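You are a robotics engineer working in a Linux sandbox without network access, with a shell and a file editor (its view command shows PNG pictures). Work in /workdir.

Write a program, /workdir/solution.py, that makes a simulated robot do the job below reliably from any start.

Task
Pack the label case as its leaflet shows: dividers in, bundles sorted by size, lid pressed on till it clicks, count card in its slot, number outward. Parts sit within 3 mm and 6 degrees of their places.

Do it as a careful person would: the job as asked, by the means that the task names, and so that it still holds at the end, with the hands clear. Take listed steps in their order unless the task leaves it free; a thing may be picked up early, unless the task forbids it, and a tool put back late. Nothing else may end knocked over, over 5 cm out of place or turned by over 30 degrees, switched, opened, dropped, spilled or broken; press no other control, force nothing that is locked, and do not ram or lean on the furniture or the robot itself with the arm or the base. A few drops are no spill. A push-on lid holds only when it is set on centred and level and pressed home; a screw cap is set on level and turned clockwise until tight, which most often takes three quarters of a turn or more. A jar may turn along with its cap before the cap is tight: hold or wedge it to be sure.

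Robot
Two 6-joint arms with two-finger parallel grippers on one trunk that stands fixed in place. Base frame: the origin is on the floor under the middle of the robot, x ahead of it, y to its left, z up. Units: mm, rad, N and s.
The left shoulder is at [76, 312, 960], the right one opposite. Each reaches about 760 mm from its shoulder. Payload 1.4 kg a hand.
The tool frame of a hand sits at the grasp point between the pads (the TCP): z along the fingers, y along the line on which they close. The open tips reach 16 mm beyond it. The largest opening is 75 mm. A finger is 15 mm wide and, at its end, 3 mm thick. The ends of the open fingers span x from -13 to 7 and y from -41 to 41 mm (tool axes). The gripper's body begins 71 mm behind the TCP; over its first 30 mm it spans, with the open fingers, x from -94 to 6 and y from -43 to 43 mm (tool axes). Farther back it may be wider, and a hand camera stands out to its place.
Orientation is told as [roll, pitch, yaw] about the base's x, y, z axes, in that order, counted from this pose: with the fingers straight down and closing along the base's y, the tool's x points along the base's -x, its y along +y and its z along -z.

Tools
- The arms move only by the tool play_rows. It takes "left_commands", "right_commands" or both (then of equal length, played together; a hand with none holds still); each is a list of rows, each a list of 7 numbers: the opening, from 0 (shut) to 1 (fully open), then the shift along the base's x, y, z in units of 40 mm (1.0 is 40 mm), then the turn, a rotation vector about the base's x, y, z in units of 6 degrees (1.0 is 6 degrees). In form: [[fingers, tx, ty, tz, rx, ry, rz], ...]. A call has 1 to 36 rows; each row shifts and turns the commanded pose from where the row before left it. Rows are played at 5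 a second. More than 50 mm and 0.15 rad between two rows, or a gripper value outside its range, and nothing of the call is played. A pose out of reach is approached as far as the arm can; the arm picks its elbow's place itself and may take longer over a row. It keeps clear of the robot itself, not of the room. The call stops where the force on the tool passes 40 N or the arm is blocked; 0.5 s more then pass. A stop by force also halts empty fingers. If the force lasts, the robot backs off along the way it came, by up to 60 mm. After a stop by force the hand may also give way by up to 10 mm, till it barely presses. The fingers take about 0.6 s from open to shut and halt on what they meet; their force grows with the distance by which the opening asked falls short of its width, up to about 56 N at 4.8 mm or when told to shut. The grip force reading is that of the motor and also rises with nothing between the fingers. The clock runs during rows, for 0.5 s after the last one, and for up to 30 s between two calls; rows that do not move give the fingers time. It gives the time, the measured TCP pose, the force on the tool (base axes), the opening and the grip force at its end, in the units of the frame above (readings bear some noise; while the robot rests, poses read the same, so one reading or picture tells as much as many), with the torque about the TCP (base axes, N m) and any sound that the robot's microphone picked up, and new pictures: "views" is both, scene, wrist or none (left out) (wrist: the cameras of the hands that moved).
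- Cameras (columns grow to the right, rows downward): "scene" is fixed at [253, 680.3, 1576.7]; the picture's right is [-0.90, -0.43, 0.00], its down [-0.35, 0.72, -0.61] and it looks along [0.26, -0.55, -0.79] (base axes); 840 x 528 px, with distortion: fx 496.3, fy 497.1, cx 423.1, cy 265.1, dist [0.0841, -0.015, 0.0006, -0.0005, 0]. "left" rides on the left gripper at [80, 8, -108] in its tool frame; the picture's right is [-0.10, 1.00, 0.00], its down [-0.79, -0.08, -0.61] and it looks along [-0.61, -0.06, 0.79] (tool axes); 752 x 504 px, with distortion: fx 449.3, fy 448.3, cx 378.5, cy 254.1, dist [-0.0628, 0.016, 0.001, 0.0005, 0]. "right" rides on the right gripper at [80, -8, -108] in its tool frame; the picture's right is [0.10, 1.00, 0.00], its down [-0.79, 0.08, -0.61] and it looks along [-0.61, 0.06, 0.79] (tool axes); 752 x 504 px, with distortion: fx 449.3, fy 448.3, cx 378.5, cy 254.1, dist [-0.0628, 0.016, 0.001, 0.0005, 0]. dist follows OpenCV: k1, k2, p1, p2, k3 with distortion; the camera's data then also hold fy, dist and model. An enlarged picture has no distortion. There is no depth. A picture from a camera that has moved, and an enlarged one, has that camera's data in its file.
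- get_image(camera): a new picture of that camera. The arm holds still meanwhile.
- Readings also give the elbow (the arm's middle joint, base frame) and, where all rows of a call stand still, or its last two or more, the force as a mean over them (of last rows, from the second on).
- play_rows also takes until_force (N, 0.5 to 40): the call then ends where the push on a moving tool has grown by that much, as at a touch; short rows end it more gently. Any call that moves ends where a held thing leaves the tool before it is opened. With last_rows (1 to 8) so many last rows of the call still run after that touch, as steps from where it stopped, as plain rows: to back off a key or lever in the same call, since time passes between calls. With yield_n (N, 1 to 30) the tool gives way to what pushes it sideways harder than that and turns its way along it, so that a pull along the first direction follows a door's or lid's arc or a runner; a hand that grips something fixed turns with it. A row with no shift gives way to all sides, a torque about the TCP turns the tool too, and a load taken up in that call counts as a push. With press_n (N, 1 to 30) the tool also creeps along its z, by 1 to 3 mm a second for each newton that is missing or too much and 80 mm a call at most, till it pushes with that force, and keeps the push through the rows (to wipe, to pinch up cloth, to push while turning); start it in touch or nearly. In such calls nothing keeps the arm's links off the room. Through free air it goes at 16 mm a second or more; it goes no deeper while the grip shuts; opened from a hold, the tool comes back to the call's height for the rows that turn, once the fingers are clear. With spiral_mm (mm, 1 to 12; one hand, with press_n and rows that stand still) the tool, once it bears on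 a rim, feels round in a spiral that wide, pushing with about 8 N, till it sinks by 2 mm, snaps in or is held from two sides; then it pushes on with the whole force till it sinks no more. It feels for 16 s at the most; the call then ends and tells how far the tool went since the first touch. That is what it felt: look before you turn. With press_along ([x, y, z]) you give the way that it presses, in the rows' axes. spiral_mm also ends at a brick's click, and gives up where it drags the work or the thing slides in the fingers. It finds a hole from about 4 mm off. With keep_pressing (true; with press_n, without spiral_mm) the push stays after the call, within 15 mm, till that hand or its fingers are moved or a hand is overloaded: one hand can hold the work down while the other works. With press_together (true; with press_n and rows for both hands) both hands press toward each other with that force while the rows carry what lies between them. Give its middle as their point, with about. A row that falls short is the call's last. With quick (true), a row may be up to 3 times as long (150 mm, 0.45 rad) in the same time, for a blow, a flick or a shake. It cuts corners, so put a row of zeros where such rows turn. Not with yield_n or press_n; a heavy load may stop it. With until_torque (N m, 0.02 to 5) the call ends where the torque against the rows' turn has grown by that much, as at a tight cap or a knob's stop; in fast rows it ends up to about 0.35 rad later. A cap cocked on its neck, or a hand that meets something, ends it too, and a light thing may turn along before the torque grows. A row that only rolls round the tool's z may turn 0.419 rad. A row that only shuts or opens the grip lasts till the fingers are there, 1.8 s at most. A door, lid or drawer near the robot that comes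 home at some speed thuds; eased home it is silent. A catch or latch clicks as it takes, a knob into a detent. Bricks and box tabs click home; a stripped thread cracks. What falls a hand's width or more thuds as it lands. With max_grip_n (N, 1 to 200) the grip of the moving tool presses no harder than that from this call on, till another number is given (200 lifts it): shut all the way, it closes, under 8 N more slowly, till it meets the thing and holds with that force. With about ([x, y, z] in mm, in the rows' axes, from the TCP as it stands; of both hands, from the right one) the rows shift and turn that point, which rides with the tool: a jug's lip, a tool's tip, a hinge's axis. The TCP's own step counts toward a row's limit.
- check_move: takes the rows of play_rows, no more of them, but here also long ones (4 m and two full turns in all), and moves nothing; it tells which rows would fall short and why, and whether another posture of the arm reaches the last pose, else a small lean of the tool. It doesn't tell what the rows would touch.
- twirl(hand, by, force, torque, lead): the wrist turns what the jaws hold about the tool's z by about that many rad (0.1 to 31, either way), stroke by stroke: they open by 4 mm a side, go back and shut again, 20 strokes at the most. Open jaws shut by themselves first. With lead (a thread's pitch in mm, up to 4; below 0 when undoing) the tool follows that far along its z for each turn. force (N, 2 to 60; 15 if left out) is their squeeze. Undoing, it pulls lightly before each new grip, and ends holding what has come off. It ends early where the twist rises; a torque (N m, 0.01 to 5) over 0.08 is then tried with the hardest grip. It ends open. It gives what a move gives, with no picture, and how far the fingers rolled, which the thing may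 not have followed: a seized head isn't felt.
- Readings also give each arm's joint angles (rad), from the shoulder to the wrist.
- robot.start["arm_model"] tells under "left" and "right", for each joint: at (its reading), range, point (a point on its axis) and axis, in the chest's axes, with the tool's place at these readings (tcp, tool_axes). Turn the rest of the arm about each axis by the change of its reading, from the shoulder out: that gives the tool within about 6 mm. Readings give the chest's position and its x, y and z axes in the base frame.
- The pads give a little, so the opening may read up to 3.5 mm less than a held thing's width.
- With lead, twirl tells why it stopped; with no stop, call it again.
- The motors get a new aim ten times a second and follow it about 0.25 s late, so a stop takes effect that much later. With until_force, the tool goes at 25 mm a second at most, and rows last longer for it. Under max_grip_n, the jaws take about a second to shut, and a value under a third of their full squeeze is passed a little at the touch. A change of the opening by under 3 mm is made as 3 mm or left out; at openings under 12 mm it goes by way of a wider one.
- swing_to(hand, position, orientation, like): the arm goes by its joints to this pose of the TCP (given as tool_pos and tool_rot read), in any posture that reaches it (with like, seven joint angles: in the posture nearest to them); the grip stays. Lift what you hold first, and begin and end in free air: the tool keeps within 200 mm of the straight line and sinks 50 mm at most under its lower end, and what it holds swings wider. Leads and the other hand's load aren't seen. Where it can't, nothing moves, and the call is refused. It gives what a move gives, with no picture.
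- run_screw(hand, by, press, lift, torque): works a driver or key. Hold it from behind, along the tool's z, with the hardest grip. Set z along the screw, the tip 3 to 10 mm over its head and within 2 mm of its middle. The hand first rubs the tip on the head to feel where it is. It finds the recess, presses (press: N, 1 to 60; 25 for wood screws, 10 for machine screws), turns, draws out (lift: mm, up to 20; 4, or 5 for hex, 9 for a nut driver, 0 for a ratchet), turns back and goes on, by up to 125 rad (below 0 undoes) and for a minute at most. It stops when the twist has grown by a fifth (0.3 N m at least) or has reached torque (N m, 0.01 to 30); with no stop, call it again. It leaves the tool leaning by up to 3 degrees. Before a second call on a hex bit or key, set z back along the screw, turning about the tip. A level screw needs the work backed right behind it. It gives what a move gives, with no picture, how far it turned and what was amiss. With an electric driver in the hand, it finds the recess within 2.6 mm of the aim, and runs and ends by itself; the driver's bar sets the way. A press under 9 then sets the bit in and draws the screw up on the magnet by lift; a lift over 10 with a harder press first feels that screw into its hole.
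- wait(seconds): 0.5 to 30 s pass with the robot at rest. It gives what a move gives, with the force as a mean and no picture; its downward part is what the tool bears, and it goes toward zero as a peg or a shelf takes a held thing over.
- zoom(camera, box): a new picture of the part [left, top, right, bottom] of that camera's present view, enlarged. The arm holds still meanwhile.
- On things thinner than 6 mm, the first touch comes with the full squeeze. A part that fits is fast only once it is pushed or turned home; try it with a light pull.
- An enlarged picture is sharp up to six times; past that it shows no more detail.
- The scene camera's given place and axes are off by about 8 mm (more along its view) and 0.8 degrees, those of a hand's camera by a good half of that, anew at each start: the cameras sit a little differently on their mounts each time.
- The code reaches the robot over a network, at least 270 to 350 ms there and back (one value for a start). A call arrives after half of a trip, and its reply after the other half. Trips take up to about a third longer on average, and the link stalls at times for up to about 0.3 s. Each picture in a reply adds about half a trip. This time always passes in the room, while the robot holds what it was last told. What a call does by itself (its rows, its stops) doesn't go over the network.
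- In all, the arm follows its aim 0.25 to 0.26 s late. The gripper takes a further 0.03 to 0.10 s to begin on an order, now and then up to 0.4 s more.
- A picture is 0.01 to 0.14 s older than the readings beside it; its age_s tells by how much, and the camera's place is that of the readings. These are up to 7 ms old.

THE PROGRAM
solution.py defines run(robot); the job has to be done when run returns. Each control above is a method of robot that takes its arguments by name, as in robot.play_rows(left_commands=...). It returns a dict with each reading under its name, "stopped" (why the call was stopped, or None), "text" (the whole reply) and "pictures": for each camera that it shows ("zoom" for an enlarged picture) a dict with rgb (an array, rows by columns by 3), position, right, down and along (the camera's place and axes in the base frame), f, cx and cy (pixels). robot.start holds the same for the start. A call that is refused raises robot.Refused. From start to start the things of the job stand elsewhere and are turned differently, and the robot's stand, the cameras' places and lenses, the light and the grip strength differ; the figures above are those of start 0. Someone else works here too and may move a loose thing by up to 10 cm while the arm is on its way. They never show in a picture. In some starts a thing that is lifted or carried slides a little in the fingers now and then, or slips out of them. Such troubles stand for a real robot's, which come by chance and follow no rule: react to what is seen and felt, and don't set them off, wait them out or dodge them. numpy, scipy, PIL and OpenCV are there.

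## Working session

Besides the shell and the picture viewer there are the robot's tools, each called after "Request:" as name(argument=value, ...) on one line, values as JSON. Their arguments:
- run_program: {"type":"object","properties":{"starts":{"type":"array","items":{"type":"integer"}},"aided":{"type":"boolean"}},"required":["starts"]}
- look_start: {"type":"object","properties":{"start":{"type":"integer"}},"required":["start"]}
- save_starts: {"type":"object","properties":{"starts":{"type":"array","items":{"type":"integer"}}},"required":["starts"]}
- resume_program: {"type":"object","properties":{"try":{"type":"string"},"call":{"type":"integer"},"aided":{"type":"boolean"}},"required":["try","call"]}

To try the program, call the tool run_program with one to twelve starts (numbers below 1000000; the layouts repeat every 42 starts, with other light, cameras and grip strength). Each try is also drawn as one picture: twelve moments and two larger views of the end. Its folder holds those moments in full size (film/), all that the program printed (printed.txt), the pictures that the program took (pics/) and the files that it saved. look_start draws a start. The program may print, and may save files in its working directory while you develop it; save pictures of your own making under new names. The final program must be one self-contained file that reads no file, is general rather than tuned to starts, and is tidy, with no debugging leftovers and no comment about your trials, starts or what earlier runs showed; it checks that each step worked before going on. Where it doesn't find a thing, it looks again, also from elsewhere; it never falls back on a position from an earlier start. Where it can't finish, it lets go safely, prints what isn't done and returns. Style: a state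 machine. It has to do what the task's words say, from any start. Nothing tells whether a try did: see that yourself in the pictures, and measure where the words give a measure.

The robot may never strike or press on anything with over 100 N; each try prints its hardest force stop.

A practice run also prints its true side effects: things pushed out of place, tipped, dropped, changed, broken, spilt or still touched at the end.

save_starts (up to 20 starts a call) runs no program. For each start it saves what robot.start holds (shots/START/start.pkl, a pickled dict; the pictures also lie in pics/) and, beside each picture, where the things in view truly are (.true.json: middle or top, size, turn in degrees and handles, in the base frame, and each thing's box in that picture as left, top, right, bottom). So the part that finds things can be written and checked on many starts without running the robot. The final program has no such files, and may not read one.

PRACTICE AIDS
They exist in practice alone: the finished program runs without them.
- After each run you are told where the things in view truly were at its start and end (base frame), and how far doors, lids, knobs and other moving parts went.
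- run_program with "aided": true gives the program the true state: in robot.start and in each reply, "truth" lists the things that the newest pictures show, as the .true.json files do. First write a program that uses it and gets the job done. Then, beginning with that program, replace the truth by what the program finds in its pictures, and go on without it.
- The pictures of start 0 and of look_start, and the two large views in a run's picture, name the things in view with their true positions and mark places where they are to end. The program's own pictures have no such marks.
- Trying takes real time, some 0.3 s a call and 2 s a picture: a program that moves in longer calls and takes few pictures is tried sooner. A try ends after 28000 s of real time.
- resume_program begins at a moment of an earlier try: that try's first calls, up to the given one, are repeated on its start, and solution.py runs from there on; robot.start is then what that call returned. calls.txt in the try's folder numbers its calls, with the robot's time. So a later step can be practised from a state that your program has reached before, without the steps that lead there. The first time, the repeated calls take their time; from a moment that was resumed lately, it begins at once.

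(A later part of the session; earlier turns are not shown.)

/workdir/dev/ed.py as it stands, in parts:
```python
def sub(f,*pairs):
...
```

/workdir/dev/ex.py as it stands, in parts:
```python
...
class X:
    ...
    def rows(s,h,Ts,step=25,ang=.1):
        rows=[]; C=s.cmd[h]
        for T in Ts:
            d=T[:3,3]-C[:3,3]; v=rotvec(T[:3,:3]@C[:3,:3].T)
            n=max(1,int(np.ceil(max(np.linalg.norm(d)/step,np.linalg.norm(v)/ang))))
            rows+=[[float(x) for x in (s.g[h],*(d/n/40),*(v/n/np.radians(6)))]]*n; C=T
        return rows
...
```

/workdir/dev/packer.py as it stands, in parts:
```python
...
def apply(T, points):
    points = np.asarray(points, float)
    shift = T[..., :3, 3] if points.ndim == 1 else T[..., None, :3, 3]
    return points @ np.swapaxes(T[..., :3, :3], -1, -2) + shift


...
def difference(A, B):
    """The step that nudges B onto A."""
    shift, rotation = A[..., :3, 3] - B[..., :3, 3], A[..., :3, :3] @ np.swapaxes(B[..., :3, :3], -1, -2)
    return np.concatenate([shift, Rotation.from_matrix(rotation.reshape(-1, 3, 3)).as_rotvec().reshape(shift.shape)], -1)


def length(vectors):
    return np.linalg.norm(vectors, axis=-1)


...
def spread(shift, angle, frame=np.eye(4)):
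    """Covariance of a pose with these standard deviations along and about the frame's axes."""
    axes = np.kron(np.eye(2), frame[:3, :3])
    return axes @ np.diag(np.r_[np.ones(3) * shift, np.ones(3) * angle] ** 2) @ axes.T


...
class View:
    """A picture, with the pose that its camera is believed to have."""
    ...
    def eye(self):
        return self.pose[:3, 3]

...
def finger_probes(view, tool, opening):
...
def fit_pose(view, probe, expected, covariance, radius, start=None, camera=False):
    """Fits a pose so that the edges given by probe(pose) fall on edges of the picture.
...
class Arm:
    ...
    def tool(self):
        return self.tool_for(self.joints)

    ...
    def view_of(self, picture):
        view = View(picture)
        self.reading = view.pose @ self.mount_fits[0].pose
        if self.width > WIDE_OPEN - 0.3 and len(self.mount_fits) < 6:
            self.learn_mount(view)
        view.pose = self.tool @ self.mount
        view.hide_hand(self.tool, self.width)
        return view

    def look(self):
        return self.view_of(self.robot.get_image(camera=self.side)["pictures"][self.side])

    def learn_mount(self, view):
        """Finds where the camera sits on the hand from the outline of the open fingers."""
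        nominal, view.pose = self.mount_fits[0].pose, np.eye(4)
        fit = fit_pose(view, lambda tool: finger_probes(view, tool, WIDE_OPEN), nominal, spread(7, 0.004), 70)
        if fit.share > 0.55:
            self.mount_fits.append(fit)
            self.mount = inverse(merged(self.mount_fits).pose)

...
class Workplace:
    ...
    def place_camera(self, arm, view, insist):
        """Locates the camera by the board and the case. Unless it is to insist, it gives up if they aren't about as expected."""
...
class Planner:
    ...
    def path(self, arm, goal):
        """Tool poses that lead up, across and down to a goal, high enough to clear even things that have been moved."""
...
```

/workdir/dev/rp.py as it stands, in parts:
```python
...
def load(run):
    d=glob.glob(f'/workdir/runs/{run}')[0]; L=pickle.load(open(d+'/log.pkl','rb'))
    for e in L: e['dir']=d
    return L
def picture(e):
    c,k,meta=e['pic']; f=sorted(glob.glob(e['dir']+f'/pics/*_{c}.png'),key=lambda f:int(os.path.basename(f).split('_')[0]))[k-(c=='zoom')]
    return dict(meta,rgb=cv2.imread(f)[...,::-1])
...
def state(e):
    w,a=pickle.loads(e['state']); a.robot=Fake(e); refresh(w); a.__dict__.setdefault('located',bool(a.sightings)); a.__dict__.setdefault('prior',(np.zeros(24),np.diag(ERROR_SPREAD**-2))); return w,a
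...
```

```bash
cd /workdir && cat dev/src/70_packer.py
```

```text
# ------------------------------------------------------------------------------ state machine

SURVEY_SPOTS = dict(left=[(-15, 190), (-110, 290), (-240, 250), (-235, 70)],
                    right=[(-40, -130), (-90, -280), (-240, -265), (-235, -80)])
GRIP_FORCE = dict.fromkeys(SIZES, 35) | dict(divider=200, card=200, lid=200, case=200)
LIGHT_GRIP, TIGHTENED_GRIP, PRESS_FORCE = 9, 45, 26
PECKS = [(0, 0, 0), (-1.5, 0, 0), (1.5, 0, 0), (0, -1.2, 0), (0, 1.2, 0), (-3, 0, 0), (3, 0, 0)]
# From this height above its place, a thing is past all that it could land on.
HOME_FROM = dict.fromkeys(SIZES, 9.0) | dict(divider=7.5, card=5.0, lid=4.0)
SHAKE = np.diff([(r * np.cos(a), r * np.sin(a), 0, 0, 0, 0) for a, r in enumerate([0] + [2.5] * 7 + [4] * 7 + [0])], axis=0)
OVERVIEW = 0.25 * X - Z
TRIES_PER_STEP, LID_STEP = 14, len(STEPS) - 2


class Unfinished(Exception):
    """The job can't be carried on."""


class Slipped(Exception):
    """What the hand held has left it."""


class Blocked(Exception):
    """The arm was stopped on its way, or the case is not where it should be."""


class Packer:
    """Each state is a method that returns the next state."""

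    def __init__(self, robot):
        self.robot, self.place = robot, Workplace()
        self.arms = [Arm(robot, "left"), Arm(robot, "right")]
        self.arm = self.step = self.plan = self.taken_from = None
        self.packed, self.tries, self.pecks = [None] * len(STEPS), [0] * len(STEPS), 0
        self.unsurveyed = [([arm], spot) for arm in self.arms[::-1] for spot in SURVEY_SPOTS[arm.side]]
        self.index, self.chores = None, []
        self.parked, self.shunned = set(), []

    def run(self):
        state = self.locate
        try:
            while state:
                try:
                    state = state()
                except Slipped:
                    state = self.recover
                except Blocked:
                    state = self.retry if self.place.held else self.back_away
        except (Unfinished, self.robot.Refused) as trouble:
            print("Stopped:", trouble)
        self.finish()

    # States.

    def locate(self):
        """Finds the station roughly; if no camera shows it, the hands move apart and the cameras look again."""
        pictures = self.robot.start["pictures"]
        for _ in range(3):
            for view in [View(pictures["scene"])] + [arm.view_of(pictures[arm.side]) for arm in self.arms]:
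                view.pose = pose(-BOARD_HEIGHT * Z) @ view.pose
                found = find_case(view, "station")
                if found:
                    for arm in self.arms:
                        arm.stand = inverse(pose(BOARD_HEIGHT * Z) @ found[0]) @ arm.foot
                    self.place.robot.pose = self.arms[0].robot_frame
                    return self.survey
            for arm in self.arms:
                arm.move(pose((25, 60 * arm.outward, 0)) @ arm.tool)
            pictures = {name: self.robot.get_image(camera=name)["pictures"][name] for name in pictures}
        raise Unfinished("the case is not to be seen")

    def survey(self):
        arms, spot = self.unsurveyed.pop(0)
        self.take_stock(spot, arms)
        return self.choose

    def choose(self):
        """Plans the next move towards the first step that isn't done, after any chore that comes before it."""
        index = (self.packed + [None]).index(None)
        if self.unsurveyed:
            return self.survey
        if self.place.unread():
            return self.identify
        if self.place.lost:
            return self.search
        if index != self.index:
            self.index = index
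            self.chores = self.slides() * (not 0 < index <= LID_STEP) + [self.inspect] * (index in (LID_STEP, len(STEPS)))
        if self.chores:
            return self.chores.pop(0)
        if index == len(STEPS):
            return None
        self.step, self.tries[index] = STEPS[index], self.tries[index] + 1
        if self.tries[index] > TRIES_PER_STEP:
            raise Unfinished(f"too many tries at the {self.step.kind}")
        loose = self.loose(self.step.kind)
        loose = [t for t in loose if self.place.in_case(t)] or loose
        for relays, limit in ((0, FAIR_COST), (12, 3 * FAIR_COST), (36, np.inf)):
            plans = [self.planner(t).transfer(t, self.step, relays) for t in loose]
            self.plan = min(plans, key=lambda plan: plan.cost, default=None)
            if self.plan and self.plan.cost < limit:
                return self.approach
        self.chores, self.unsurveyed = self.slides(), [(self.arms, t.middle[:2]) for t in loose]
        self.place.lost.append((self.step.kind, self.step.goal[:2, 3]))
        self.tries[index] += 1
        return self.search

    def make_way(self):
        lid = next(iter(self.loose("lid")), None)
        planner = self.planner(lid)
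        return self.undertake(planner.lid_aside(lid)) if lid and planner.stretch(self.place.case.pose) > 25 else self.choose

    def fetch_case(self):
        planner = self.planner(self.place.case)
        return self.undertake(planner.case_nearer()) if planner.stretch(self.place.case.pose) > 5 else self.choose

    def present_slot(self):
        place, card = self.place, next(iter(self.loose("card")), None)
        if not card or self.planner(card).transfer(card, STEPS[-1], 0).cost < 3.5:
            return self.choose
        return self.undertake(self.planner(place.case, card, *place.contents()).case_for_card(self.packed[-2], card))

    def return_case(self):
        if self.case_within(22, 0.2):
            return self.choose
        return self.undertake(self.planner(self.place.case, *self.place.contents()).case_home(self.packed[-2]))

    def search(self):
        """Looks where a thing was lost, and then farther and farther off while it is missing."""
        (kind, last), sight = self.place.lost.pop(), OVERVIEW + 0.4 * Y * (sum(self.tries) % 3 - 1)
        for spot in sorted(sum(SURVEY_SPOTS.values(), [last]), key=lambda other: length(other - last)):
            if self.place.lacks(kind):
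                self.take_stock(spot, self.arms, sight, kind)
        return self.choose

    def identify(self):
        """A bundle that lies on its side is looked at aslant, to tell its size and which way to roll it."""
        place, thing = self.place, self.place.unread()[0]
        for sight in (thing.pose[:3, 2] - Z, -thing.pose[:3, 2] - Z):
            if not thing.print_seen and self.face(thing.middle, self.arms, sight, 230):
                view = self.observe()
                if thing.kind == UNKNOWN:
                    place.things.remove(thing)
                    place.add_patches(view)
                    if place.taken(thing.pose) or place.find_again(view, thing) is False:
                        break
                    place.things.append(thing)
                place.find_again(view, thing)
        thing.print_seen = True
        return self.choose

    def approach(self):
        plan, thing, place = self.plan, self.plan.thing, self.place
        planned = thing.pose
        self.travel(plan.arm, backed_off(planned @ plan.approach, 30), plan.width + 2 * plan.gap)
        view = self.observe()
        if thing is not place.case and not thing.packed and place.find_again(view, thing) is False:
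            place.lose(thing, thing.middle)
            return self.search
        change = difference(thing.pose, planned)
        unchanged = length(change[:3]) < 6 and length(change[3:]) < 0.15 and not place.add_patches(view)
        return self.grasp if unchanged else self.choose

    def grasp(self):
        plan, thing, arm, place = self.plan, self.plan.thing, self.arm, self.place
        thin, skew = thing.kind in PLATES, length(difference(plan.grip, plan.approach)[3:])
        by_edges, askew, wedged = thin and plan.width > 10, thin and skew > 0.15, thin and skew > 0.25
        tool = backed_off(thing.pose @ plan.approach, 3 * wedged)
        if not (self.reach(backed_off(tool, 22), 2.5) and self.reach(tool, 1.5, until_force=15)):
            self.shunned.append(tool)
            return self.back_away
        arm.set_fingers(0, max_grip_n=LIGHT_GRIP if by_edges or askew else GRIP_FORCE[thing.kind])
        if not max(plan.width - 4, 0.5) < arm.width < plan.width + 2.5 + 8 * skew:
            arm.set_fingers(max(arm.width, plan.width) + 2 * plan.gap)
            self.shunned.append(tool)
            return self.back_away
        if plan.deed == "slide":
            return self.slide
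        off = difference(inverse(arm.tool) @ thing.pose, inverse(plan.approach)) * (1, 0, 1, 0, 1, 0)
        place.held, place.as_gripped, self.taken_from = thing, nudged(inverse(plan.grip if thin else plan.approach), off), thing.pose
        place.in_hand, self.pecks, arm.clicked = place.as_gripped, 0, False
        arm.move(backed_off(arm.tool, 18), pace=4 if askew else 6)
        if wedged:
            arm.move(pose(20 * Z) @ arm.tool, pace=4)
            self.doubt_board()
        if askew and not by_edges:
            arm.set_fingers(0, max_grip_n=TIGHTENED_GRIP)
        return self.carry

    def slide(self):
        arm, thing, place = self.arm, self.plan.thing, self.place
        start = arm.tool
        self.reach(self.plan.target @ inverse(thing.pose) @ start, 2.5)
        change = levelled(arm.tool @ inverse(start))
        self.let_go()
        self.doubt_board()
        if thing is place.case or thing.packed:
            place.move_case(change @ place.case.pose, start[:3, 3])
        else:
            thing.pose = change @ thing.pose
        self.take_stock(thing.middle[:2], [arm])
        return self.choose

    def carry(self):
        place, plan = self.place, self.plan
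        self.check_held()
        if plan.deed != "put back" and not self.feasible():
            return self.put_back
        self.travel(self.arm, self.aim(32 * Z))
        view = self.observe()
        if plan.deed == "pack":
            return self.insert if place.held_seen else self.put_back
        crowded = plan.deed == "relay" and any(length(t.middle - plan.target[:3, 3]) < 60 for t in place.add_patches(view))
        return self.put_back if crowded else self.insert if place.held.kind in PLATES else self.set_down

    def set_down(self):
        self.steer(6 * Z, 4.0)
        self.lower(0 * Z)
        return self.release

    def insert(self):
        kind, lean = self.step.kind, (self.plan.target @ self.plan.grip)[:3, 2] * (1, 1, 0)
        peck = levelled(self.plan.target)[:3, :3] @ PECKS[self.pecks % len(PECKS)] - lean
        if kind in SIZES:
            aside = np.sign(np.diff(BUNDLE_Y[kind])[0]) * 2.0 * Y
            stages = [(30 * Z + aside, 1.3), (21 * Z + aside, 3.0), (17 * Z + peck, 0.9)]
        else:
            stages = dict(divider=[(17 * Z + peck, 0.9)], card=[(15 * Z + peck, 0.8)], lid=[(28 * Z, 2.0), (15 * Z + peck, 1.0)])[kind]
        for offset, tolerance in stages:
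            self.steer(offset, tolerance)
        height = self.release_height()
        if height + self.lower(height * Z + peck) > max(height + 1.5, HOME_FROM[kind]):
            return self.retry
        return self.press if kind == "lid" else self.release

    def retry(self):
        if self.lid_home():
            return self.press
        self.pecks += 1
        spent = self.pecks > len(PECKS) * (self.plan.deed == "pack" or self.place.held.kind in PLATES)
        if spent and self.plan.deed == "put back":
            self.touch_down()
            return self.release
        self.arm.move(pose(15 * Z) @ self.arm.tool, pace=6)
        if spent:
            return self.put_back
        if self.plan.deed == "pack" and not self.place.case_seen and self.face(self.place.case.middle, [self.arm]):
            self.observe()
        return self.carry

    def put_back(self):
        self.shunned.append(self.aim(0 * Z))
        target = self.planner().refuge(self.plan, self.step, self.taken_from)
        self.plan, self.pecks = self.plan._replace(deed="put back", target=target), 0
        return self.carry

    def press(self):
        self.arm.play(np.zeros((15, 6)), press_n=PRESS_FORCE, press_along=[0, 0, -1])
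        self.arm.play(np.zeros((12, 6)), press_n=1, press_along=[0, 0, -1])
        self.arm.command = self.arm.reading
        return self.release if self.lid_home() else self.retry

    def release(self):
        thing = self.place.held
        self.let_go()
        if self.plan.deed == "pack":
            thing.pose = self.place.case.pose @ self.step.goal
        else:
            thing.pose = settled(thing, thing.pose, self.place.level_under(thing))
        return self.verify

    def verify(self):
        thing, step = self.plan.thing, self.step if self.plan.deed == "pack" else None
        if self.examine(thing, step, None if thing.kind in PLATES else self.observe()) is False:
            self.place.lose(thing, thing.middle)
            return self.search
        if step and self.seated(thing, step):
            thing.packed, self.packed[self.index] = True, thing
            thing.pose = thing.pose if thing.kind in SIZES else self.place.case.pose @ step.goal
        return self.choose

    def inspect(self):
        """Looks over all that is packed and uncovered; what has come out of place is to be done again."""
        if self.face(self.place.case.middle, self.arms):
            view, covered = self.observe(), LID_STEP if self.packed[LID_STEP] else 0
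            for index, thing in list(enumerate(self.packed))[covered:]:
                if thing and (self.examine(thing, STEPS[index], view) is False or not self.seated(thing, STEPS[index])):
                    thing.packed, self.packed[index] = False, None
        return self.choose

    def back_away(self):
        spot = self.arm.tool[:2, 3]
        self.arm.move(backed_off(self.arm.tool, 30), pace=8)
        self.unsurveyed.append(([self.arm], spot))
        return self.choose

    def recover(self):
        thing, self.place.held = self.place.held, None
        self.arm.move(backed_off(self.arm.tool, 30), pace=8)
        self.place.lose(thing, self.arm.tool[:3, 3])
        return self.search

    def finish(self):
        if self.place.held:
            self.touch_down()
            self.let_go()
        for arm in self.arms * bool(self.arm):
            self.park(arm)
        left = [step.kind for step, thing in zip(STEPS, self.packed) if thing is None]
        left += ["putting the case back"] * (not self.case_within(45, 0.45))
        print("Not done: " + ", ".join(left) if left else "The case is packed.")

    # Actions that the states share.

    def planner(self, *without):
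        return Planner(self.place, self.arms, (self.place.held, *without), self.shunned)

    def loose(self, kind):
        return [t for t in self.place.things if t.kind == kind and not t.packed]

    def slides(self):
        """The chores that get the case to where the step needs it, each a few times over in case it is interrupted."""
        chores = ([self.make_way, self.fetch_case], [self.present_slot], [self.return_case])[max(self.index - LID_STEP, 0)]
        return [chore for chore in chores for _ in range(3)]

    def undertake(self, plan):
        self.plan, change = plan, difference(plan.target, plan.thing.pose)
        worthwhile = length(change[:3]) > 12 or length(change[3:]) > 0.1
        return self.approach if worthwhile and np.isfinite(plan.cost) else self.choose

    def feasible(self):
        """Whether the hand can reach the target and has room there, with the thing lying in it as it does."""
        tool, points = self.aim(15 * Z), hand_points(round(self.plan.width))
        return not self.arm.falls_short(tool) and self.planner().relief.room(tool[None], points)[0] > 0

    def case_within(self, distance, angle):
        away = difference(self.place.case.pose, pose())
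        return length(away[:3]) < distance and length(away[3:]) < angle

    def lid_home(self):
        return self.arm.clicked and self.place.held.kind == "lid"

    def doubt_board(self):
        for arm in self.arms:
            arm.doubt_stand()

    def observe(self):
        self.check_held()
        return self.place.observe(self.arm)

    def check_held(self):
        if self.place.held and self.arm.width < max(self.plan.width - 5, 0.4):
            raise Slipped

    def park(self, arm):
        if arm not in self.parked:
            aside = arm.robot_frame @ pose((290, 520 * arm.outward, 960)) @ FINGERS_DOWN
            arm.opening = WIDE_OPEN
            arm.move(*self.planner().path(arm, aside), pace=48)
            self.parked.add(arm)

    def travel(self, arm, tool, opening=WIDE_OPEN):
        for other in self.arms:
            if other is not arm:
                self.park(other)
        self.arm, arm.opening = arm, 0 if self.place.held else min(opening, WIDE_OPEN)
        self.parked.discard(arm)
        for _ in range(4):
            if arm.move(*self.planner().path(arm, tool), pace=32 if self.place.held else 48):
                return
            self.check_held()
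            if not arm.stretched:
                break
        raise Blocked

    def face(self, spot, arms, sight=OVERVIEW, distance=290):
        """Takes a hand camera to where it shows a spot; whether there is such a place."""
        found = self.planner().viewpoint(arms, spot, sight, distance)
        if found:
            self.travel(*found)
        return bool(found)

    def take_stock(self, spot, arms, sight=OVERVIEW, sought=None):
        if self.face((*spot, 10), arms, sight):
            self.place.take_stock(self.observe(), sought)

    def examine(self, thing, step, view):
        """Finds a thing again in a view, and from closer ones until it shows, seated if a step is given."""
        found = view and self.place.find_again(view, thing)
        across = thing.pose[:3, 1] * np.sign(thing.pose[:3, 1] @ (X - self.arm.outward * Y))
        for sight in (across - Z, X - Z, OVERVIEW):
            if found and (not step or self.seated(thing, step)):
                break
            if self.face(thing.middle, [self.arm], sight, 210):
                found = self.place.find_again(self.observe(), thing)
        return found

    def reach(self, tool, tolerance, **options):
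        """Moves the tool to a pose, by its readings; whether it got there."""
        for _ in range(4):
            if length(difference(tool, self.arm.tool)[:3]) < tolerance:
                return True
            if not self.arm.move(tool, pace=6, **options) and not self.arm.stretched:
                return False
        return length(difference(tool, self.arm.tool)[:3]) < 2 * tolerance

    def touch_down(self):
        self.arm.move(pose((BENCH - self.arm.tool[2, 3]) * Z) @ self.arm.tool, pace=2.5, until_force=12)

    def let_go(self):
        self.arm.set_fingers(max(self.plan.width + 5, 13))
        self.place.held = None
        self.arm.move(backed_off(self.arm.tool, 15), pace=6)
        self.arm.move(backed_off(self.arm.tool, 35), pace=18)

    def target(self):
        return self.place.case.pose @ self.plan.target if self.plan.deed == "pack" else self.plan.target

    def aim(self, offset):
        """The tool pose that has the held thing at its target plus an offset."""
        return pose(self.place.case.pose[:3, :3] @ offset) @ self.target() @ inverse(self.place.in_hand)

    def steer(self, offset, tolerance):
        """Brings the held thing to its target plus an offset, by sight; whether it got there."""
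        held = self.place.held
        corners = CORNERS[CORNERS[:, 2] < 0] * held.half
        for _ in range(5):
            astray = length((self.aim(offset) - self.arm.tool)[:2, 3]) > 20
            if astray or not self.feasible() or self.plan.deed == "pack" and not self.place.case_seen:
                raise Blocked
            self.arm.move(self.aim(offset), pace=4, touching=True)
            if self.arm.lag[2] > 5.5 or self.lid_home():
                raise Blocked
            self.arm.learn_lag()
            self.observe()
            miss = apply(held.pose, corners) - apply(self.aim(offset) @ self.place.in_hand, corners)
            if np.abs(miss[:, :2]).max() < tolerance and abs(miss[:, 2].mean()) < 2.5:
                return True
        return False

    def lower(self, offset):
        """Lowers the held thing in short steps towards its target plus an offset, shaking it once if it catches.

        Returns how far above that it stops.
        """
        arm, goal, shakes = self.arm, self.aim(offset), [SHAKE] * (self.place.held.kind not in SIZES)
        for _ in range(14):
            above, lag = arm.tool[2, 3] - goal[2, 3], arm.lag[2]
            if lag > 4 and above > 5 and shakes:
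                arm.play(shakes.pop())
            elif lag > 4 or above < 0.7:
                break
            else:
                arm.move(pose((above - lag - np.clip(above, 1, 3)) * Z) @ goal, touching=True)
            self.check_held()
        self.observe()
        return above

    def release_height(self):
        """The least height above its place at which the fingers can open without touching anything."""
        heights = np.linspace(0, RELEASE_HEIGHT[self.step.kind], 12)[2:]
        tools = pose(heights[:, None] * Z) @ self.aim(0 * Z)
        room = self.planner().relief.room(tools, hand_points(max(self.plan.width + 5, 13)))
        return min(heights[room >= 2], default=heights[-1])

    def seated(self, thing, step):
        misses = difference(thing.pose, self.place.case.pose @ step.goal @ thing.twins())
        play = (4.8, 4.8, 3.2) if thing.kind in PLATES else 3.2
        return length(misses[0, :3] / play) < 1 and length(misses[:, 3:]).min() < 0.11


def run(robot):
    Packer(robot).run()
```

```bash
cd /workdir/dev && cat ed.py build.sh live.sh ev.sh s2.sh cnt.py; cat wrap.py; cat ../solution.py
```

```text
def sub(f,*pairs):
    import glob
    p=glob.glob(f'/workdir/dev/src/{f}*')[0] if '.' not in f else f'/workdir/dev/{f}'; s=open(p).read()
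    for a,b in zip(pairs[::2],pairs[1::2]):
        if isinstance(a,tuple):
            assert s.count(a[0])==1,(a[0],s.count(a[0])); i=s.index(a[0]); j=s.index(a[1],i+1) if a[1] else len(s); s=s[:i]+b+s[j:]
        else:
            assert s.count(a)==1,(a,s.count(a)); s=s.replace(a,b)
    open(p,'w').write(s)
#!/bin/sh
cat /workdir/dev/src/*.py > /workdir/dev/packer.py
#!/bin/sh
# builds, and freezes a copy for the next batch
sh /workdir/dev/build.sh; mkdir -p /workdir/dev/live; cp /workdir/dev/packer.py /workdir/dev/wrap.py /workdir/dev/live/
cat > /workdir/solution.py <<'F'
import sys,os,importlib.util
os.environ.setdefault('OMP_NUM_THREADS','1'); os.environ.setdefault('OPENBLAS_NUM_THREADS','1'); sys.path.insert(0,'/workdir/dev')
for n in('packer','wrap'):
    s=importlib.util.spec_from_file_location(n,f'/workdir/dev/live/{n}.py'); m=sys.modules[n]=importlib.util.module_from_spec(s); s.loader.exec_module(m)
def run(robot): m.run_logged(robot)
F
#!/bin/sh
# unusual events of a run
awk '/^  L[0-9]/{l=$1} /^== (retry|search|recover|back_away|finish|inspect|tamp|put_back)|False [01]\.|again .* None|STOP|heard|Stopped|Error|again .* True .*moved/{print l,$0} /^PLAN/{if($3==s)print l,$0; s=$3}' /workdir/runs/$1/out.txt | grep -v 'again .* True' | sed -E 's/ +/ /g; s/\[ /[/g; s/([0-9])\.[0-9]*([] ,])/\1\2/g; s/real [0-9]+ cpu [0-9]+//; s/moved.*ERR/ERR/; s/ target.*//; s/stopped in row//; s/F \[[^]]*\]//' | cut -c1-${2:-125} | uniq -f1
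#!/bin/sh
sh /workdir/dev/seg.sh $1 $2 $3 400 | sed -E 's/ case \[[^]]*\] [-0-9.]+//; s/; the commanded.*//; s/stopped in row//; s/the force on the tool passed its limit//; s/\(the readings[^)]*\)//' | cut -c1-${4:-200}
import re,glob,sys,collections,numpy as np
for f in sorted(sum([glob.glob(f'/workdir/runs/{p}_start*/out.txt') for p in sys.argv[1:]],[])):
    C=collections.Counter(); kind='';t=0
    for l in open(f):
        if l.startswith('PLAN'): kind=l.split()[3]+l.split()[2]+('' if ' pack ' in l else 'r' if ' relay ' in l else 's')
        if l.startswith('== '):
            st=l.split()[1]
            if st in('retry','put_back','recover','back_away','search'): C[kind+':'+st]+=1
        if 'STOP' in l and 'until_force' not in l: C['STOP']+=1
        m=re.match(r'   #\d+ t(\d+)',l)
        if m: t=m[1]
    print(f[14:-8],t,' '.join(f'{k}×{v}' for k,v in C.items()),'|',l.strip()[:40] if 'packed' not in l else '')
"""Development wrapper: logs states, calls and snapshots."""
from dbg import *
import contextlib,traceback,warnings
warnings.filterwarnings('ignore','Gimbal')
KIND={'divider':'divider','count card':'card','case lid':'lid','l label bundle':'red','spare label bundle':'purple','label case':'case',**{k+' label bundle':k for k in SIZES}}
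class Proxy:
    def __init__(s,r): s.r=r; s.start=r.start; s.Refused=r.Refused; s.n=0; s.pics={'left':0,'right':0,'scene':0,'zoom':0}; s.truth=None; s.last=None
    def __getattr__(s,name):
        if name.startswith('__') or name=='r': raise AttributeError(name)
        def f(**kw):
            o=getattr(s.r,name)(**kw); s.n+=1
            for c in o.get('pictures',{}): s.pics[c]+=1; s.last=(c,s.pics[c],{k:v for k,v in o['pictures'][c].items() if k!='rgb'}); s.truth=o.get('truth')
            if name=='play_rows':
                h='left' if 'left_commands' in kw else 'right'; rows=np.array(kw[h+'_commands'])
                extra={k:v for k,v in o.items() if not k.startswith(('left','right','chest')) and k not in('text','stopped','clock','truth','pictures')}
                print(f"   #{s.n} t{o['clock']} {h[0]} n{len(rows)} g{rows[0,0]*75:.0f} d",rows[:,1:4].sum(0)*40,'w',o[h+'_grip_width'],o[h+'_grasp_force'],'F',o[h+'_force'],{k:v for k,v in kw.items() if 'comm' not in k} or '',('STOP '+o['stopped']) if o['stopped'] else '',('EXTRA '+str(extra)) if extra else '')
            return o
        return f
def rv(T): return np.degrees(Rotation.from_matrix(T[:3,:3]).as_euler('xyz'))
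def snap(place,arm):
    a=copy.copy(arm); a.robot=None; a.reply=None; return pickle.dumps((place,a))
def run_logged(robot,main=None):
    px=Proxy(robot); log=[]; W=None
    if 'truth' in robot.start:
        c=[t for t in robot.start['truth'] if t['name']=='green work board']
        if c: W=np.array(c[0]['centre'])+[92.6,0,0]
        c=[t for t in robot.start['truth'] if t['name']=='count card']
        if c: W=np.array(c[0]['centre'])+[87.6,-245,-20]
    P=Packer(px); obs=Workplace.observe; t0=time.time()
    def observe(self,arm):
        b=snap(self,arm); v=obs(self,arm); log.append(dict(state=b,pic=px.last,truth=px.truth,W=W,call=px.n,st=cur[0]))
        line=f'  L{len(log)-1} #{px.n} tool {arm.tool[:3,3]} lag {arm.lag[2]:.1f} case {self.case.middle[:2]} {rv(self.case.pose)[2]:.2f} '+' '.join(notes); notes.clear()
        if self.held and P.plan: d=difference(self.held.pose,P.target()); e=difference(self.in_hand,inverse(P.plan.grip)); line+=f' off {d[:3]} {np.degrees(d[3:])} slide {e[:3]} {np.degrees(e[4]):.1f}'+err(self.held)
        print(line); return v
    def err(t):
        if W is None or not px.truth: return ''
        c=[t.middle-(np.array(u['centre'])-W-(12*Z if t.kind=='lid' else 0)) for u in px.truth if KIND.get(u['name'])==t.kind]
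        return f' ERR {min(c,key=length).round(1)}' if c else ''
    notes=[]; cur=['']; fc=packer.fit_camera; ft=packer.fit_thing; fa=Workplace.find_again; ts=Workplace.take_stock; lastfit=[None]
    def fit_camera_(v,l,*a): f=fc(v,l,*a); notes.append(f'{l.kind[0]}{f.share:.2f}/{f.count}'); return f
    fr=Workplace.fit_resting
    def fr_(*a): f=lastfit[0]=fr(*a); return f
    Workplace.fit_resting=fr_
    def fit_thing_(v,k,*a):
        f=ft(v,k,*a)
        if sys._getframe(1).f_code.co_name=='find_held': notes.append(f'h{f.share:.2f}/{f.count}')
        return f
    def find_again_(self,v,t):
        p=t.pose; r=fa(self,v,t); d=difference(t.pose,p)
        if sys._getframe(1).f_code.co_name!='take_stock' or r is False: print(f'  again {t.kind} {r} {lastfit[0].share:.2f}/{lastfit[0].count} at',t.middle,rv(t.pose).round(),'moved',d[:3],np.degrees(d[3:]).round(1),err(t))
        return r
    def take_stock_(self,v,*a):
        old=list(self.things); t=time.process_time(); ts(self,v,*a)
        for t_ in self.things:
            if t_ not in old: print('  new',t_.kind,t_.middle,rv(t_.pose).round(),t_.print_seen,err(t_))
    packer.fit_camera=fit_camera_; packer.fit_thing=fit_thing_; Workplace.observe=observe; Workplace.find_again=find_again_; Workplace.take_stock=take_stock_
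    def wrap(name):
        f=getattr(P,name)
        def g():
            cur[0]=name; print(f'== {name} #{px.n} real {time.time()-t0:.0f} cpu {time.process_time():.0f}',flush=True); r=f()
            if r and r.__name__=='approach':
                p=P.plan; print(f'PLAN step {P.packed.index(None) if None in P.packed else -1} {p.thing.kind} at',p.thing.middle.round(),p.arm.side,'w',p.width,'gap',p.gap,p.deed,'cost %.2f'%p.cost,'grip',rv(p.grip@FINGERS_DOWN).round(),'skew %.0f'%np.degrees(length(difference(p.grip,p.approach)[3:])),'target',p.target[:3,3].round(),rv(p.target).round())
            return r
        g.__name__=name; setattr(P,name,g)
    import inspect,re
    src=inspect.getsource(Packer); 
    for n in re.findall(r'def (\w+)\(self\)',src[src.index('# States.'):src.index('# Actions')]): wrap(n)
    with open('out.txt','w') as f, contextlib.redirect_stdout(f):
        try: (main or Packer.run)(P)
        except Exception: traceback.print_exc(file=f)
    pickle.dump(log,open('log.pkl','wb')); print(open('out.txt').read().splitlines()[-1][:200],P.tries)
import sys,os,importlib.util
os.environ.setdefault('OMP_NUM_THREADS','1'); os.environ.setdefault('OPENBLAS_NUM_THREADS','1'); sys.path.insert(0,'/workdir/dev')
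for n in('packer','wrap'):
    s=importlib.util.spec_from_file_location(n,f'/workdir/dev/live/{n}.py'); m=sys.modules[n]=importlib.util.module_from_spec(s); s.loader.exec_module(m)
def run(robot): m.run_logged(robot)
```

```bash
cd /workdir/dev && cp -r src src_bak9 && cat v7.py && cat rp.py && cat v3.py
```

```text
from rp import *
for r in sys.argv[1:]:
    L=load(r.replace('_','_start')); out={'left':[],'right':[]}
    for e in L[:10]:
        w,a=state(e); v=View(picture(e)); nominal,v.pose=a.mount_fits[0].pose,np.eye(4)
        if a.width>70:
            f=fit_pose(v,lambda t:finger_probes(v,t,a.width),nominal,spread(7,.004),70)
            out[a.side].append('%.1f %.2f '%(a.width,f.share)+str(difference(f.pose,nominal)[:3].round(1).tolist()))
    for k in out: print(r,k[0],*out[k])
"""Replays logged looks."""
from wrap import *
def load(run):
    d=glob.glob(f'/workdir/runs/{run}')[0]; L=pickle.load(open(d+'/log.pkl','rb'))
    for e in L: e['dir']=d
    return L
def picture(e):
    c,k,meta=e['pic']; f=sorted(glob.glob(e['dir']+f'/pics/*_{c}.png'),key=lambda f:int(os.path.basename(f).split('_')[0]))[k-(c=='zoom')]
    return dict(meta,rgb=cv2.imread(f)[...,::-1])
class Fake:
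    def __init__(s,e): s.e=e
    def get_image(s,camera): return dict(pictures={camera:picture(s.e)})
def refresh(w):
    for k,v in Workplace().__dict__.items(): w.__dict__.setdefault(k,v)
    for t in w.others():
        keep={k:v for k,v in t.__dict__.items() if k in('print_seen','packed','covariance')}; t.__init__(t.kind,t.pose); t.__dict__.update(keep)
    for k,v in Workplace().__dict__.items(): w.__dict__.setdefault(k,v)
def replay(e):
    w,a=state(e); v=w.observe(a); return w,a,v
def state(e):
    w,a=pickle.loads(e['state']); a.robot=Fake(e); refresh(w); a.__dict__.setdefault('located',bool(a.sightings)); a.__dict__.setdefault('prior',(np.zeros(24),np.diag(ERROR_SPREAD**-2))); return w,a
def crop(v,things,centre,half,scale,lines=True):
    im=draw(v,things if lines else [],scale); u=(np.array(centre)*scale).astype(int); h=np.array(half)*scale
    u=np.clip(u,h,np.array(im.shape[1::-1])-h).astype(int); h=h.astype(int); return im[u[1]-h[1]:u[1]+h[1],u[0]-h[0]:u[0]+h[0]]
def true_of(e,kind,near):
    c=[np.array(u['centre'])-e['W']-(12*Z if kind=='lid' else 0) for u in e['truth'] if KIND.get(u['name'])==kind]
    return min(c,key=lambda p:length(p-near)) if c else None
if __name__=='__main__':
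    run,mode,*idx=sys.argv[1:]; L=load(run); ims=[]
    if os.path.exists('/workdir/pics/m1.png'): os.remove('/workdir/pics/m1.png')
    for i in map(int,idx):
        w,a,v=replay(L[i])
        if mode=='f': ims.append(draw(v,w.others(),.85))
        if mode=='r': ims.append(draw(v,[],.85))
        if mode=='c':
            u=v.project(apply(a.tool,[0,0,22])); ims+=[crop(v,w.others(),u,(80,105),2,l) for l in(False,True)]
    mont(ims,2 if mode in 'fr' else 4,'/workdir/pics/m1.png')
from rp import *
ims=[]
for s in sys.argv[1:]:
    r,i=s.split(':'); L=load(r.replace('_','_start')); e=L[int(i)]
    w,a=state(e); old=w.in_hand; ft=packer.fit_thing; sh=[]
    def f_(*k): f=ft(*k); sh.append(round(f.share,2)); return f
    packer.fit_thing=f_; v=w.observe(a); packer.fit_thing=ft
    d=difference(inverse(old)@w.in_hand,np.eye(4)); t=true_of(e,w.held.kind,w.held.middle)
    print(s,sh,d[:3].round(1),np.degrees(d[3:]).round(1),'ERR',None if t is None else (w.held.middle-t).round(1))
    u=v.project(apply(a.tool,[0,0,22])); ims+=[crop(v,[w.held],u,(80,105),2,True)]
mont(ims,4,'/workdir/pics/m1.png')
```

```bash
cd /workdir/dev && cat > v8.py <<'E'
from rp import *
res={}
for d in sorted(sum([glob.glob(f'/workdir/runs/{p}_start*') for p in sys.argv[1:]],[])):
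    r=os.path.basename(d)
    try: L=load(r)
    except Exception: continue
    out={'left':[],'right':[]}
    for i,e in enumerate(L[:60]):
        w,a=state(e)
        if a.width>74.7 and len(out[a.side])<7:
            v=View(picture(e)); nominal,v.pose=a.mount_fits[0].pose,np.eye(4)
            f=fit_pose(v,lambda t:finger_probes(v,t,75),nominal,spread(7,.004),70)
            out[a.side].append((i,f.share,difference(f.pose,nominal)))
    res[r]=out
pickle.dump(res,open('/tmp/mounts.pkl','wb'))
E
time python v8.py 024 025 028 030; python - <<'E'
import pickle,numpy as np
R=pickle.load(open('/tmp/mounts.pkl','rb'))
good=[];bad=[]
for r,o in R.items():
    for s,F in o.items():
        if len(F)<3: print(r,s,len(F)); continue
        P=np.array([f[2][:3] for f in F]); S=np.array([f[1] for f in F])
        D=np.linalg.norm(P[:,None]-P,axis=-1); sup=((D<0.8)*S).sum(1); b=sup.argmax()
        ok=D[b]<0.8
        good+=list(S[ok]); bad+=list(S[~ok])
        if S[:4].max()<0.6 or ok[:4].sum()<3: print(r,s[0],' '.join('%.2f%s'%(x,'' if k else '(%.1f)'%d) for x,k,d in zip(S,ok,D[b])))
print(len(good),np.percentile(good,[0,2,5,10,25,50]).round(2)); print(len(bad),np.sort(bad).round(2))
E
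```

```text
024_start105 r 0.92 0.23(15.4) 0.39 0.16(8.3)
024_start109 r 0.82 0.27(9.3) 0.19(19.0) 0.26(11.8) 0.45 0.56
024_start88 r 0.78 0.21(9.7) 0.47 0.13(7.6)
024_start94 r 0.64 0.38 0.58(2.7) 0.20(14.2)
024_start96 l 0.70 0.46 0.49(3.1) 0.26(10.0) 0.52 0.61 0.65
024_start98 l 0.73 0.47 0.41(11.1) 0.20(11.0) 0.53(11.2)
024_start98 r 0.76 0.36 0.31(3.9) 0.19(5.6) 0.47
025_start144 l 0.76 0.39 0.49(2.5) 0.17(18.2) 0.16(24.7) 0.13(14.4) 0.16(12.0)
025_start144 r 0.77 0.25(9.7) 0.30(1.9) 0.27(12.5) 0.06(7.7) 0.86 0.98
025_start179 r 0.77 0.28(10.2) 0.39(12.0) 0.30 0.56
025_start99 r 0.62 0.18(12.2) 0.38(2.3) 0.24
028_start246 l 0.73 0.41 0.39(2.3) 0.23(10.7) 0.68 0.59 0.23(33.4)
028_start247 l 0.68 0.29 0.40(6.3) 0.15(20.9) 0.42 0.74 0.51
028_start247 r 0.76 0.27(13.9) 0.47 0.21(12.6)
028_start248 l 0.67 0.26 0.38(8.2) 0.11(19.2) 0.59 0.49
028_start248 r 0.75 0.25(9.2) 0.40(3.2) 0.23
028_start249 l 0.79 0.49 0.41(1.5) 0.24(11.3) 0.65
028_start249 r 0.75 0.20(22.8) 0.35(3.1) 0.21(1.4)
028_start252 r 0.78 0.26 0.53(3.1) 0.24(7.9)
028_start254 l 0.55 0.31 0.40 0.40 0.13(16.6) 0.34
028_start254 r 0.78 0.29 0.47(3.4) 0.26(16.1) 0.52 0.51 0.56
028_start257 l 0.61 0.37 0.43(2.7) 0.18(23.0) 0.40 0.50 0.43
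030_start300 l 0.51 0.46 0.32(7.6) 0.16(11.7) 0.43 0.11(7.4) 0.19(10.9)
030_start300 r 0.66 0.22(10.8) 0.40(6.7) 0.15(4.0)
030_start301 r 0.61 0.23(5.1) 0.47 0.27(12.7) 0.16(15.1)
030_start303 r 0.66 0.37 0.47(2.2) 0.22(28.9)
030_start304 r 0.72 0.19(4.6) 0.45 0.18(19.3)
030_start312 l 0.64 0.15(27.5) 0.17(12.9) 0.15(15.3) 0.60 0.38 0.02(17.9)
030_start312 r 0.74 0.37 0.35(1.0) 0.17(7.2) 0.55 0.32(12.3) 0.32
030_start313 r 0.75 0.23(9.8) 0.50(0.8) 0.16(7.5) 0.31(11.4) 0.58
030_start324 l 0.68 0.33 0.21(13.9) 0.20(23.8) 0.69 0.48 0.44
030_start325 l 0.70 0.41 0.35(1.4) 0.15(15.0) 0.65 0.67
030_start325 r 0.81 0.34(12.3) 0.50 0.24(8.5) 0.49
392 [0.18 0.24 0.27 0.31 0.4  0.51]
132 [0.02 0.03 0.05 0.06 0.06 0.11 0.11 0.11 0.11 0.11 0.12 0.13 0.13 0.13
 0.13 0.15 0.15 0.15 0.15 0.15 0.16 0.16 0.16 0.16 0.16 0.16 0.16 0.17
 0.17 0.17 0.17 0.17 0.17 0.18 0.18 0.18 0.18 0.18 0.18 0.18 0.19 0.19
 0.19 0.19 0.2  0.2  0.2  0.2  0.2  0.2  0.2  0.2  0.2  0.2  0.2  0.21
 0.21 0.21 0.21 0.21 0.21 0.22 0.22 0.22 0.22 0.22 0.23 0.23 0.23 0.23
 0.23 0.23 0.23 0.24 0.24 0.24 0.24 0.25 0.25 0.25 0.25 0.26 0.26 0.26
 0.26 0.26 0.26 0.27 0.27 0.27 0.27 0.27 0.28 0.29 0.29 0.3  0.3  0.3
 0.31 0.31 0.32 0.32 0.34 0.35 0.35 0.35 0.35 0.38 0.38 0.38 0.38 0.39
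 0.39 0.4  0.4  0.4  0.41 0.41 0.41 0.42 0.43 0.44 0.45 0.47 0.47 0.49
 0.49 0.5  0.51 0.53 0.53 0.58]
real	0m39.645s
user	0m37.601s
sys	0m1.244s
```

```bash
cd /workdir/dev && cat > v9.py <<'E'
from rp import *
R=pickle.load(open('/tmp/mounts.pkl','rb'))
V=[(False,.8,.15),(True,.8,.15),(True,1.0,.15),(True,1.0,.3)]
out={k:[] for k in V}
for r,o in R.items():
    if r[:3] not in('028','030'): continue
    L=load(r)
    for s,F in o.items():
        P=np.array([f[2][:3] for f in F]); S=np.array([f[1] for f in F]); ref=P[S.argmax()]
        for i,_,_ in F[:5]:
            e=L[i]; w,a=state(e); v=View(picture(e)); nominal,v.pose=a.mount_fits[0].pose,np.eye(4); col=v.image; grey=np.ascontiguousarray(col.mean(-1,keepdims=True).repeat(3,-1))
            for k in V:
                v.image=grey if k[0] else col
                def pr(t): p=finger_probes(v,t,75); return p._replace(contrast=p.contrast*0+k[1],doubt=p.doubt*0+k[2])
                f=fit_pose(v,pr,nominal,spread(7,.004),70); out[k].append(np.r_[f.share,difference(f.pose,nominal)[:3]-ref])
for k,A in out.items():
    A=np.array(A); d=length(A[:,1:]); print(k,len(A),'share',np.percentile(A[:,0],[5,25,50,75]).round(2),'dist',np.percentile(d,[25,50,75,90,95,99]).round(2),'bad shares',np.sort(A[d>1,0])[-8:].round(2),'bias',A[d<1.5,1:].mean(0).round(2))
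E
time python v9.py
```

```text
(False, 0.8, 0.15) 225 share [0.17 0.29 0.45 0.61] dist [ 0.04  0.16  0.99 12.52 18.67 28.04] bad shares [0.4  0.4  0.4  0.41 0.43 0.47 0.47 0.53] bias [ 0.01 -0.02  0.03]
(True, 0.8, 0.15) 225 share [0.91 0.96 0.98 1.  ] dist [0.06 0.08 0.12 0.17 0.23 0.39] bad shares [] bias [ 0.   -0.01  0.04]
(True, 1.0, 0.15) 225 share [0.9  0.96 0.98 1.  ] dist [0.06 0.08 0.12 0.17 0.23 0.38] bad shares [] bias [ 0.   -0.01  0.04]
(True, 1.0, 0.3) 225 share [0.92 0.97 0.99 1.  ] dist [0.06 0.08 0.12 0.18 0.23 0.38] bad shares [] bias [ 0.   -0.01  0.04]
real	0m31.419s
user	0m30.971s
sys	0m0.412s
```

```bash
cd /workdir/dev && python - <<'E'
from ed import sub
sub('40','''            self.learn_mount(view)
''','''            self.learn_mount(View(picture))
''','''        """Finds where the camera sits on the hand from the outline of the open fingers."""
        nominal, view.pose = self.mount_fits[0].pose, np.eye(4)
''','''        """Finds where the camera sits on the hand from the open fingers, which are dark against any colour."""
        nominal, view.pose = self.mount_fits[0].pose, np.eye(4)
        view.image[:] = view.image.mean(-1, keepdims=True)
''','if fit.share > 0.55:\n            self.mount_fits','if fit.share > 0.7:\n            self.mount_fits')
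E
sh build.sh; cat > v10.py <<'E'
from rp import *
fc=packer.fit_camera; rows=[]; cur=[None]
def f_(v,l,o,e,c,r):
    far=fc(v,l,o,e,c,r)
    if l.kind!='station' and r<50 and sys._getframe(1).f_code.co_name!='find_case':
        near=fc(v,l,o,e,c,4); pt=np.array([0,-20,170.]); d=apply(far.pose,pt)-apply(near.pose,pt)
        rows.append((cur[0],l.kind,far.share,near.share,far.count,length(d),length(apply(far.pose,pt)-apply(e,pt))))
    return far
packer.fit_camera=f_
for r in sys.argv[1:]:
    L=load(r.replace('_','_start'))
    for i,e in enumerate(L):
        cur[0]=f'{r}:{i}'; w,a=state(e)
        if a.located:
            v=a.look()
            if w.held: w.held.pose=a.tool@w.in_hand
            w.place_camera(a,v,False)
print(len(rows))
for r in rows:
    if r[5]>1.0 and r[3]>r[2]-0.04 and max(r[2:4])>.45 and r[4]>25: print(r[0],r[1],*np.round(r[2:],2))
E
(time python v10.py 030_306 030_300 030_318) > /tmp/a.txt 2>&1 & python v10.py 030_301 030_312 030_325 > /tmp/b.txt 2>&1; wait; cat /tmp/a.txt /tmp/b.txt
```

```text
1108
030_306:2 case 0.82 0.84 206.0 1.39 3.33
030_306:87 case 0.5 0.49 50.0 1.08 2.87
030_306:90 case 0.72 0.75 145.0 2.49 1.34
030_306:194 case 0.82 0.79 240.0 1.86 1.87
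030_306:218 case 0.8 0.99 137.0 4.72 5.64
030_306:225 case 0.79 0.99 136.0 5.14 4.36
030_306:227 case 0.81 0.8 135.0 1.74 2.38
030_306:229 case 0.76 1.0 142.0 4.83 4.4
030_306:231 case 0.77 0.98 128.0 4.92 4.27
030_300:6 case 0.69 0.66 167.0 1.39 3.51
030_300:85 case 0.9 0.88 425.0 2.25 2.52
030_300:101 case 0.79 0.76 127.0 1.13 4.41

real	1m41.818s
user	1m38.932s
sys	0m1.518s
890
030_301:38 case 0.57 0.62 297.0 1.1 2.78
030_312:2 case 0.82 0.88 141.0 1.23 2.95
030_312:51 case 0.79 0.81 469.0 1.86 2.39
030_325:68 case 0.84 0.81 412.0 2.18 2.43
```

```bash
cd /workdir/dev && grep -n 'PLAN step 11' ../runs/030_start306/out.txt | head; awk '/PLAN step 11/{f=1} f&&/^  L[0-9]/' ../runs/030_start306/out.txt | sed -E 's/ case \[[^]]*\] [-0-9.]+//; s/ +/ /g' | cut -c1-190 | head -24
```

```text
694:PLAN step 11 lid at [-159.  -26.   12.] left w 56.0 gap 7.0 pack cost 2.06 grip [  0. -39.   0.] skew 0 target [ 0.  0. 20.] [0. 0. 0.]
 L147 #464 tool [-164.9 -24.58 80.18] lag -0.2 b0.89/103 c0.74/491
 L148 #470 tool [-65.72 25.52 92.49] lag 0.4 b0.98/95 c0.74/112 h0.56/274 h0.66/283 off [-2.42 -1.02 32.62] [-0.01 0.39 0.31] slide [ 1.6 -0.21 0.26] -0.0 ERR [-1.9 -0.6 -0.2]
 L149 #472 tool [-64.55 25.81 86.98] lag -0.2 b1.00/88 c0.76/148 h0.64/273 h0.69/268 off [-2.09 -1.58 27.07] [-0.01 0.22 0.13] slide [ 1.75 -0.22 0.2 ] -0.1 ERR [-1.8 -0.3 0.3]
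 L150 #474 tool [-63.38 26.9 87.39] lag -0.3 b1.00/88 c0.74/139 h0.37/273 h0.72/269 off [-0.58 -0.26 27.51] [0.22 0.35 0.62] slide [ 1.36 -0.06 0.48] 0.1 ERR [-1.1 -0.1 -0.3]
 L151 #476 tool [-64.38 28.34 84.9 ] lag -1.6 b1.00/88 c0.77/169 h0.43/270 h0.70/269 off [-0.72 0.98 25.07] [-0.28 0.48 -0.5 ] slide [ 0.98 -0.13 0.75] 0.3 ERR [-0.6 0.1 0.3]
 L152 #478 tool [-64.7 28.18 86.92] lag -1.0 b1.00/90 c0.77/147 h0.28/276 h0.68/266 off [-3.41 1.51 27.63] [-0.54 5.92 -0.73] slide [ 3.08 -0.32 -1.64] 5.9 ERR [-3.9 -1.2 0.8]
 L153 #480 tool [-66.62 26.59 83.81] lag -1.9 b1.00/88 c0.78/142 h0.63/271 h0.67/359 off [-0.8 0.45 24.94] [-0.09 0.53 -0.36] slide [ 3.08 -0.46 -1.55] 6.0 ERR [-3.1 -1.5 0.1]
 L154 #482 tool [-66.76 26.4 76.27] lag 1.5 b0.98/86 c0.82/238 h0.69/354 h0.69/340 off [-1.65 0.31 17.55] [0.02 0.26 0.09] slide [ 3.25 -0.47 -1.84] 6.3 ERR [-3.1 -1.6 -0.3]
 L155 #484 tool [-67.38 26.29 73.48] lag -0.3 b1.00/82 c0.83/284 h0.60/264 h0.62/265 off [-1.76 0.37 14.79] [-0.05 -0.43 -0.19] slide [ 3.08 -0.45 -1.65] 5.9 ERR [-3.3 -1.8 -0. ]
 L156 #486 tool [-66.07 25.83 74.18] lag 0.4 b0.99/82 c0.84/264 h0.57/268 h0.59/270 off [-1.18 -0.44 15.42] [ 0.1 0.14 -0.33] slide [ 3.2 -0.46 -1.76] 6.0 ERR [-3.4 -1.1 -0.4]
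 L157 #488 tool [-65.69 26.37 73.97] lag 0.3 b1.00/82 c0.84/265 h0.56/268 h0.56/269 off [-1.13 -0.39 15.19] [ 0.1 0.21 -0.36] slide [ 3.2 -0.46 -1.72] 6.1 ERR [-3.1 -0.6 0.4]
 L158 #490 tool [-65.97 26.23 72.07] lag -0.9 b1.00/82 c0.81/284 h0.68/311 h0.68/310 off [-1.26 -0.24 13.33] [-0.21 -0.12 -0.25] slide [ 3.29 -0.49 -1.82] 6.0 ERR [-3.3 -0.9 0.5]
 L159 #495 tool [-63.59 24.55 70.43] lag 5.0 b1.00/79 c0.84/270 h0.67/315 h0.62/274 off [ 0.92 -2.11 12.08] [-0.13 -0.71 -0.24] slide [ 3.08 -0.34 -2.06] 6.0 ERR [-1.5 -0.6 0.3]
 L160 #498 tool [-64.64 25.84 90.85] lag 1.1 b0.94/88 c0.87/70 h0.62/314 h0.61/355 off [-1.44 -1.1 32.45] [-0.01 0.07 0.05] slide [ 3.26 -0.4 -2.29] 6.1 ERR [-2.3 -0.2 0.6]
 L161 #500 tool [-63.49 27.7 88.13] lag 1.2 b1.00/89 c0.86/85 h0.50/268 h0.51/358 off [ 0.1 0.66 29.71] [ 0.39 -0.04 0.5 ] slide [ 3.24 -0.29 -2.24] 6.0 ERR [-2.1 -0.3 -0.1]
 L162 #502 tool [-65.82 28.17 73.96] lag 0.5 b1.00/82 c0.82/284 h0.60/264 h0.55/264 off [-2.69 1.1 15.52] [0.06 0.02 0.36] slide [ 3.35 -0.28 -2.31] 6.2 ERR [-1.5 -0. 0.7]
 L163 #504 tool [-65.04 27.65 73.79] lag 0.3 b1.00/82 c0.83/276 h0.52/267 h0.50/266 off [-1.5 0.71 15.38] [ 0.02 -0.16 0.09] slide [ 3.2 -0.28 -2.2 ] 6.0 ERR [-1.5 -0.6 0.6]
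 L164 #509 tool [-63.22 26.66 70.45] lag 4.7 b1.00/79 c0.83/272 h0.62/310 h0.63/284 off [ 0.82 -0.13 12.23] [-0.12 -1.03 -0.24] slide [ 3.08 -0.33 -2.2 ] 6.0 ERR [-2.1 -0.5 0.4]
 L165 #512 tool [-63.85 27.11 90.28] lag 0.8 b0.98/87 c0.90/73 h0.45/360 h0.59/269 off [-0.87 0.63 31.37] [-0.15 0.62 0.04] slide [ 3.3 -0.34 -1.63] 6.6 ERR [-2.2 -0.9 -0.4]
 L166 #514 tool [-64.82 27.15 86.05] lag -0.6 b0.98/90 c0.77/111 h0.56/364 h0.66/265 off [-0.37 1.2 27.75] [-0.22 -0. 0.26] slide [ 2.72 -0.33 -1.85] 6.3 ERR [-1.6 -0.9 0.9]
 L167 #516 tool [-63.95 26.42 73.98] lag 0.4 b1.00/80 c0.84/245 h0.45/281 h0.64/261 off [ 0.6 0.74 15.48] [-0.27 -0.74 -0.24] slide [ 3.25 -0.46 -2.05] 5.8 ERR [-2.1 -1.7 -0.3]
 L168 #521 tool [-62. 23.09 69.94] lag 4.5 b0.97/75 c0.84/273 h0.60/316 h0.64/280 off [ 1.17 -3.34 12.04] [-0.29 -0.45 -0.47] slide [ 3.16 -0.41 -2.86] 5.9 ERR [-2.8 -1.2 1.2]
 L169 #524 tool [-63.52 25.56 90.73] lag 1.0 b0.94/85 c0.83/72 h0.38/327 h0.75/408 off [-1.03 -0.65 32.37] [ 0.09 0.02 -0.19] slide [ 3.16 -0.41 -2.27] 5.9 ERR [-2.2 -0.4 0.6]
 L170 #526 tool [-63.11 26.25 87.66] lag 1.2 b1.00/85 c0.78/99 h0.46/360 h0.78/263 off [ 0.39 -0.19 29.47] [ 0.07 0.4 -0.02] slide [ 2.3 -0.26 -1.68] 6.2 ERR [-0.9 -0.5 0.7]
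```

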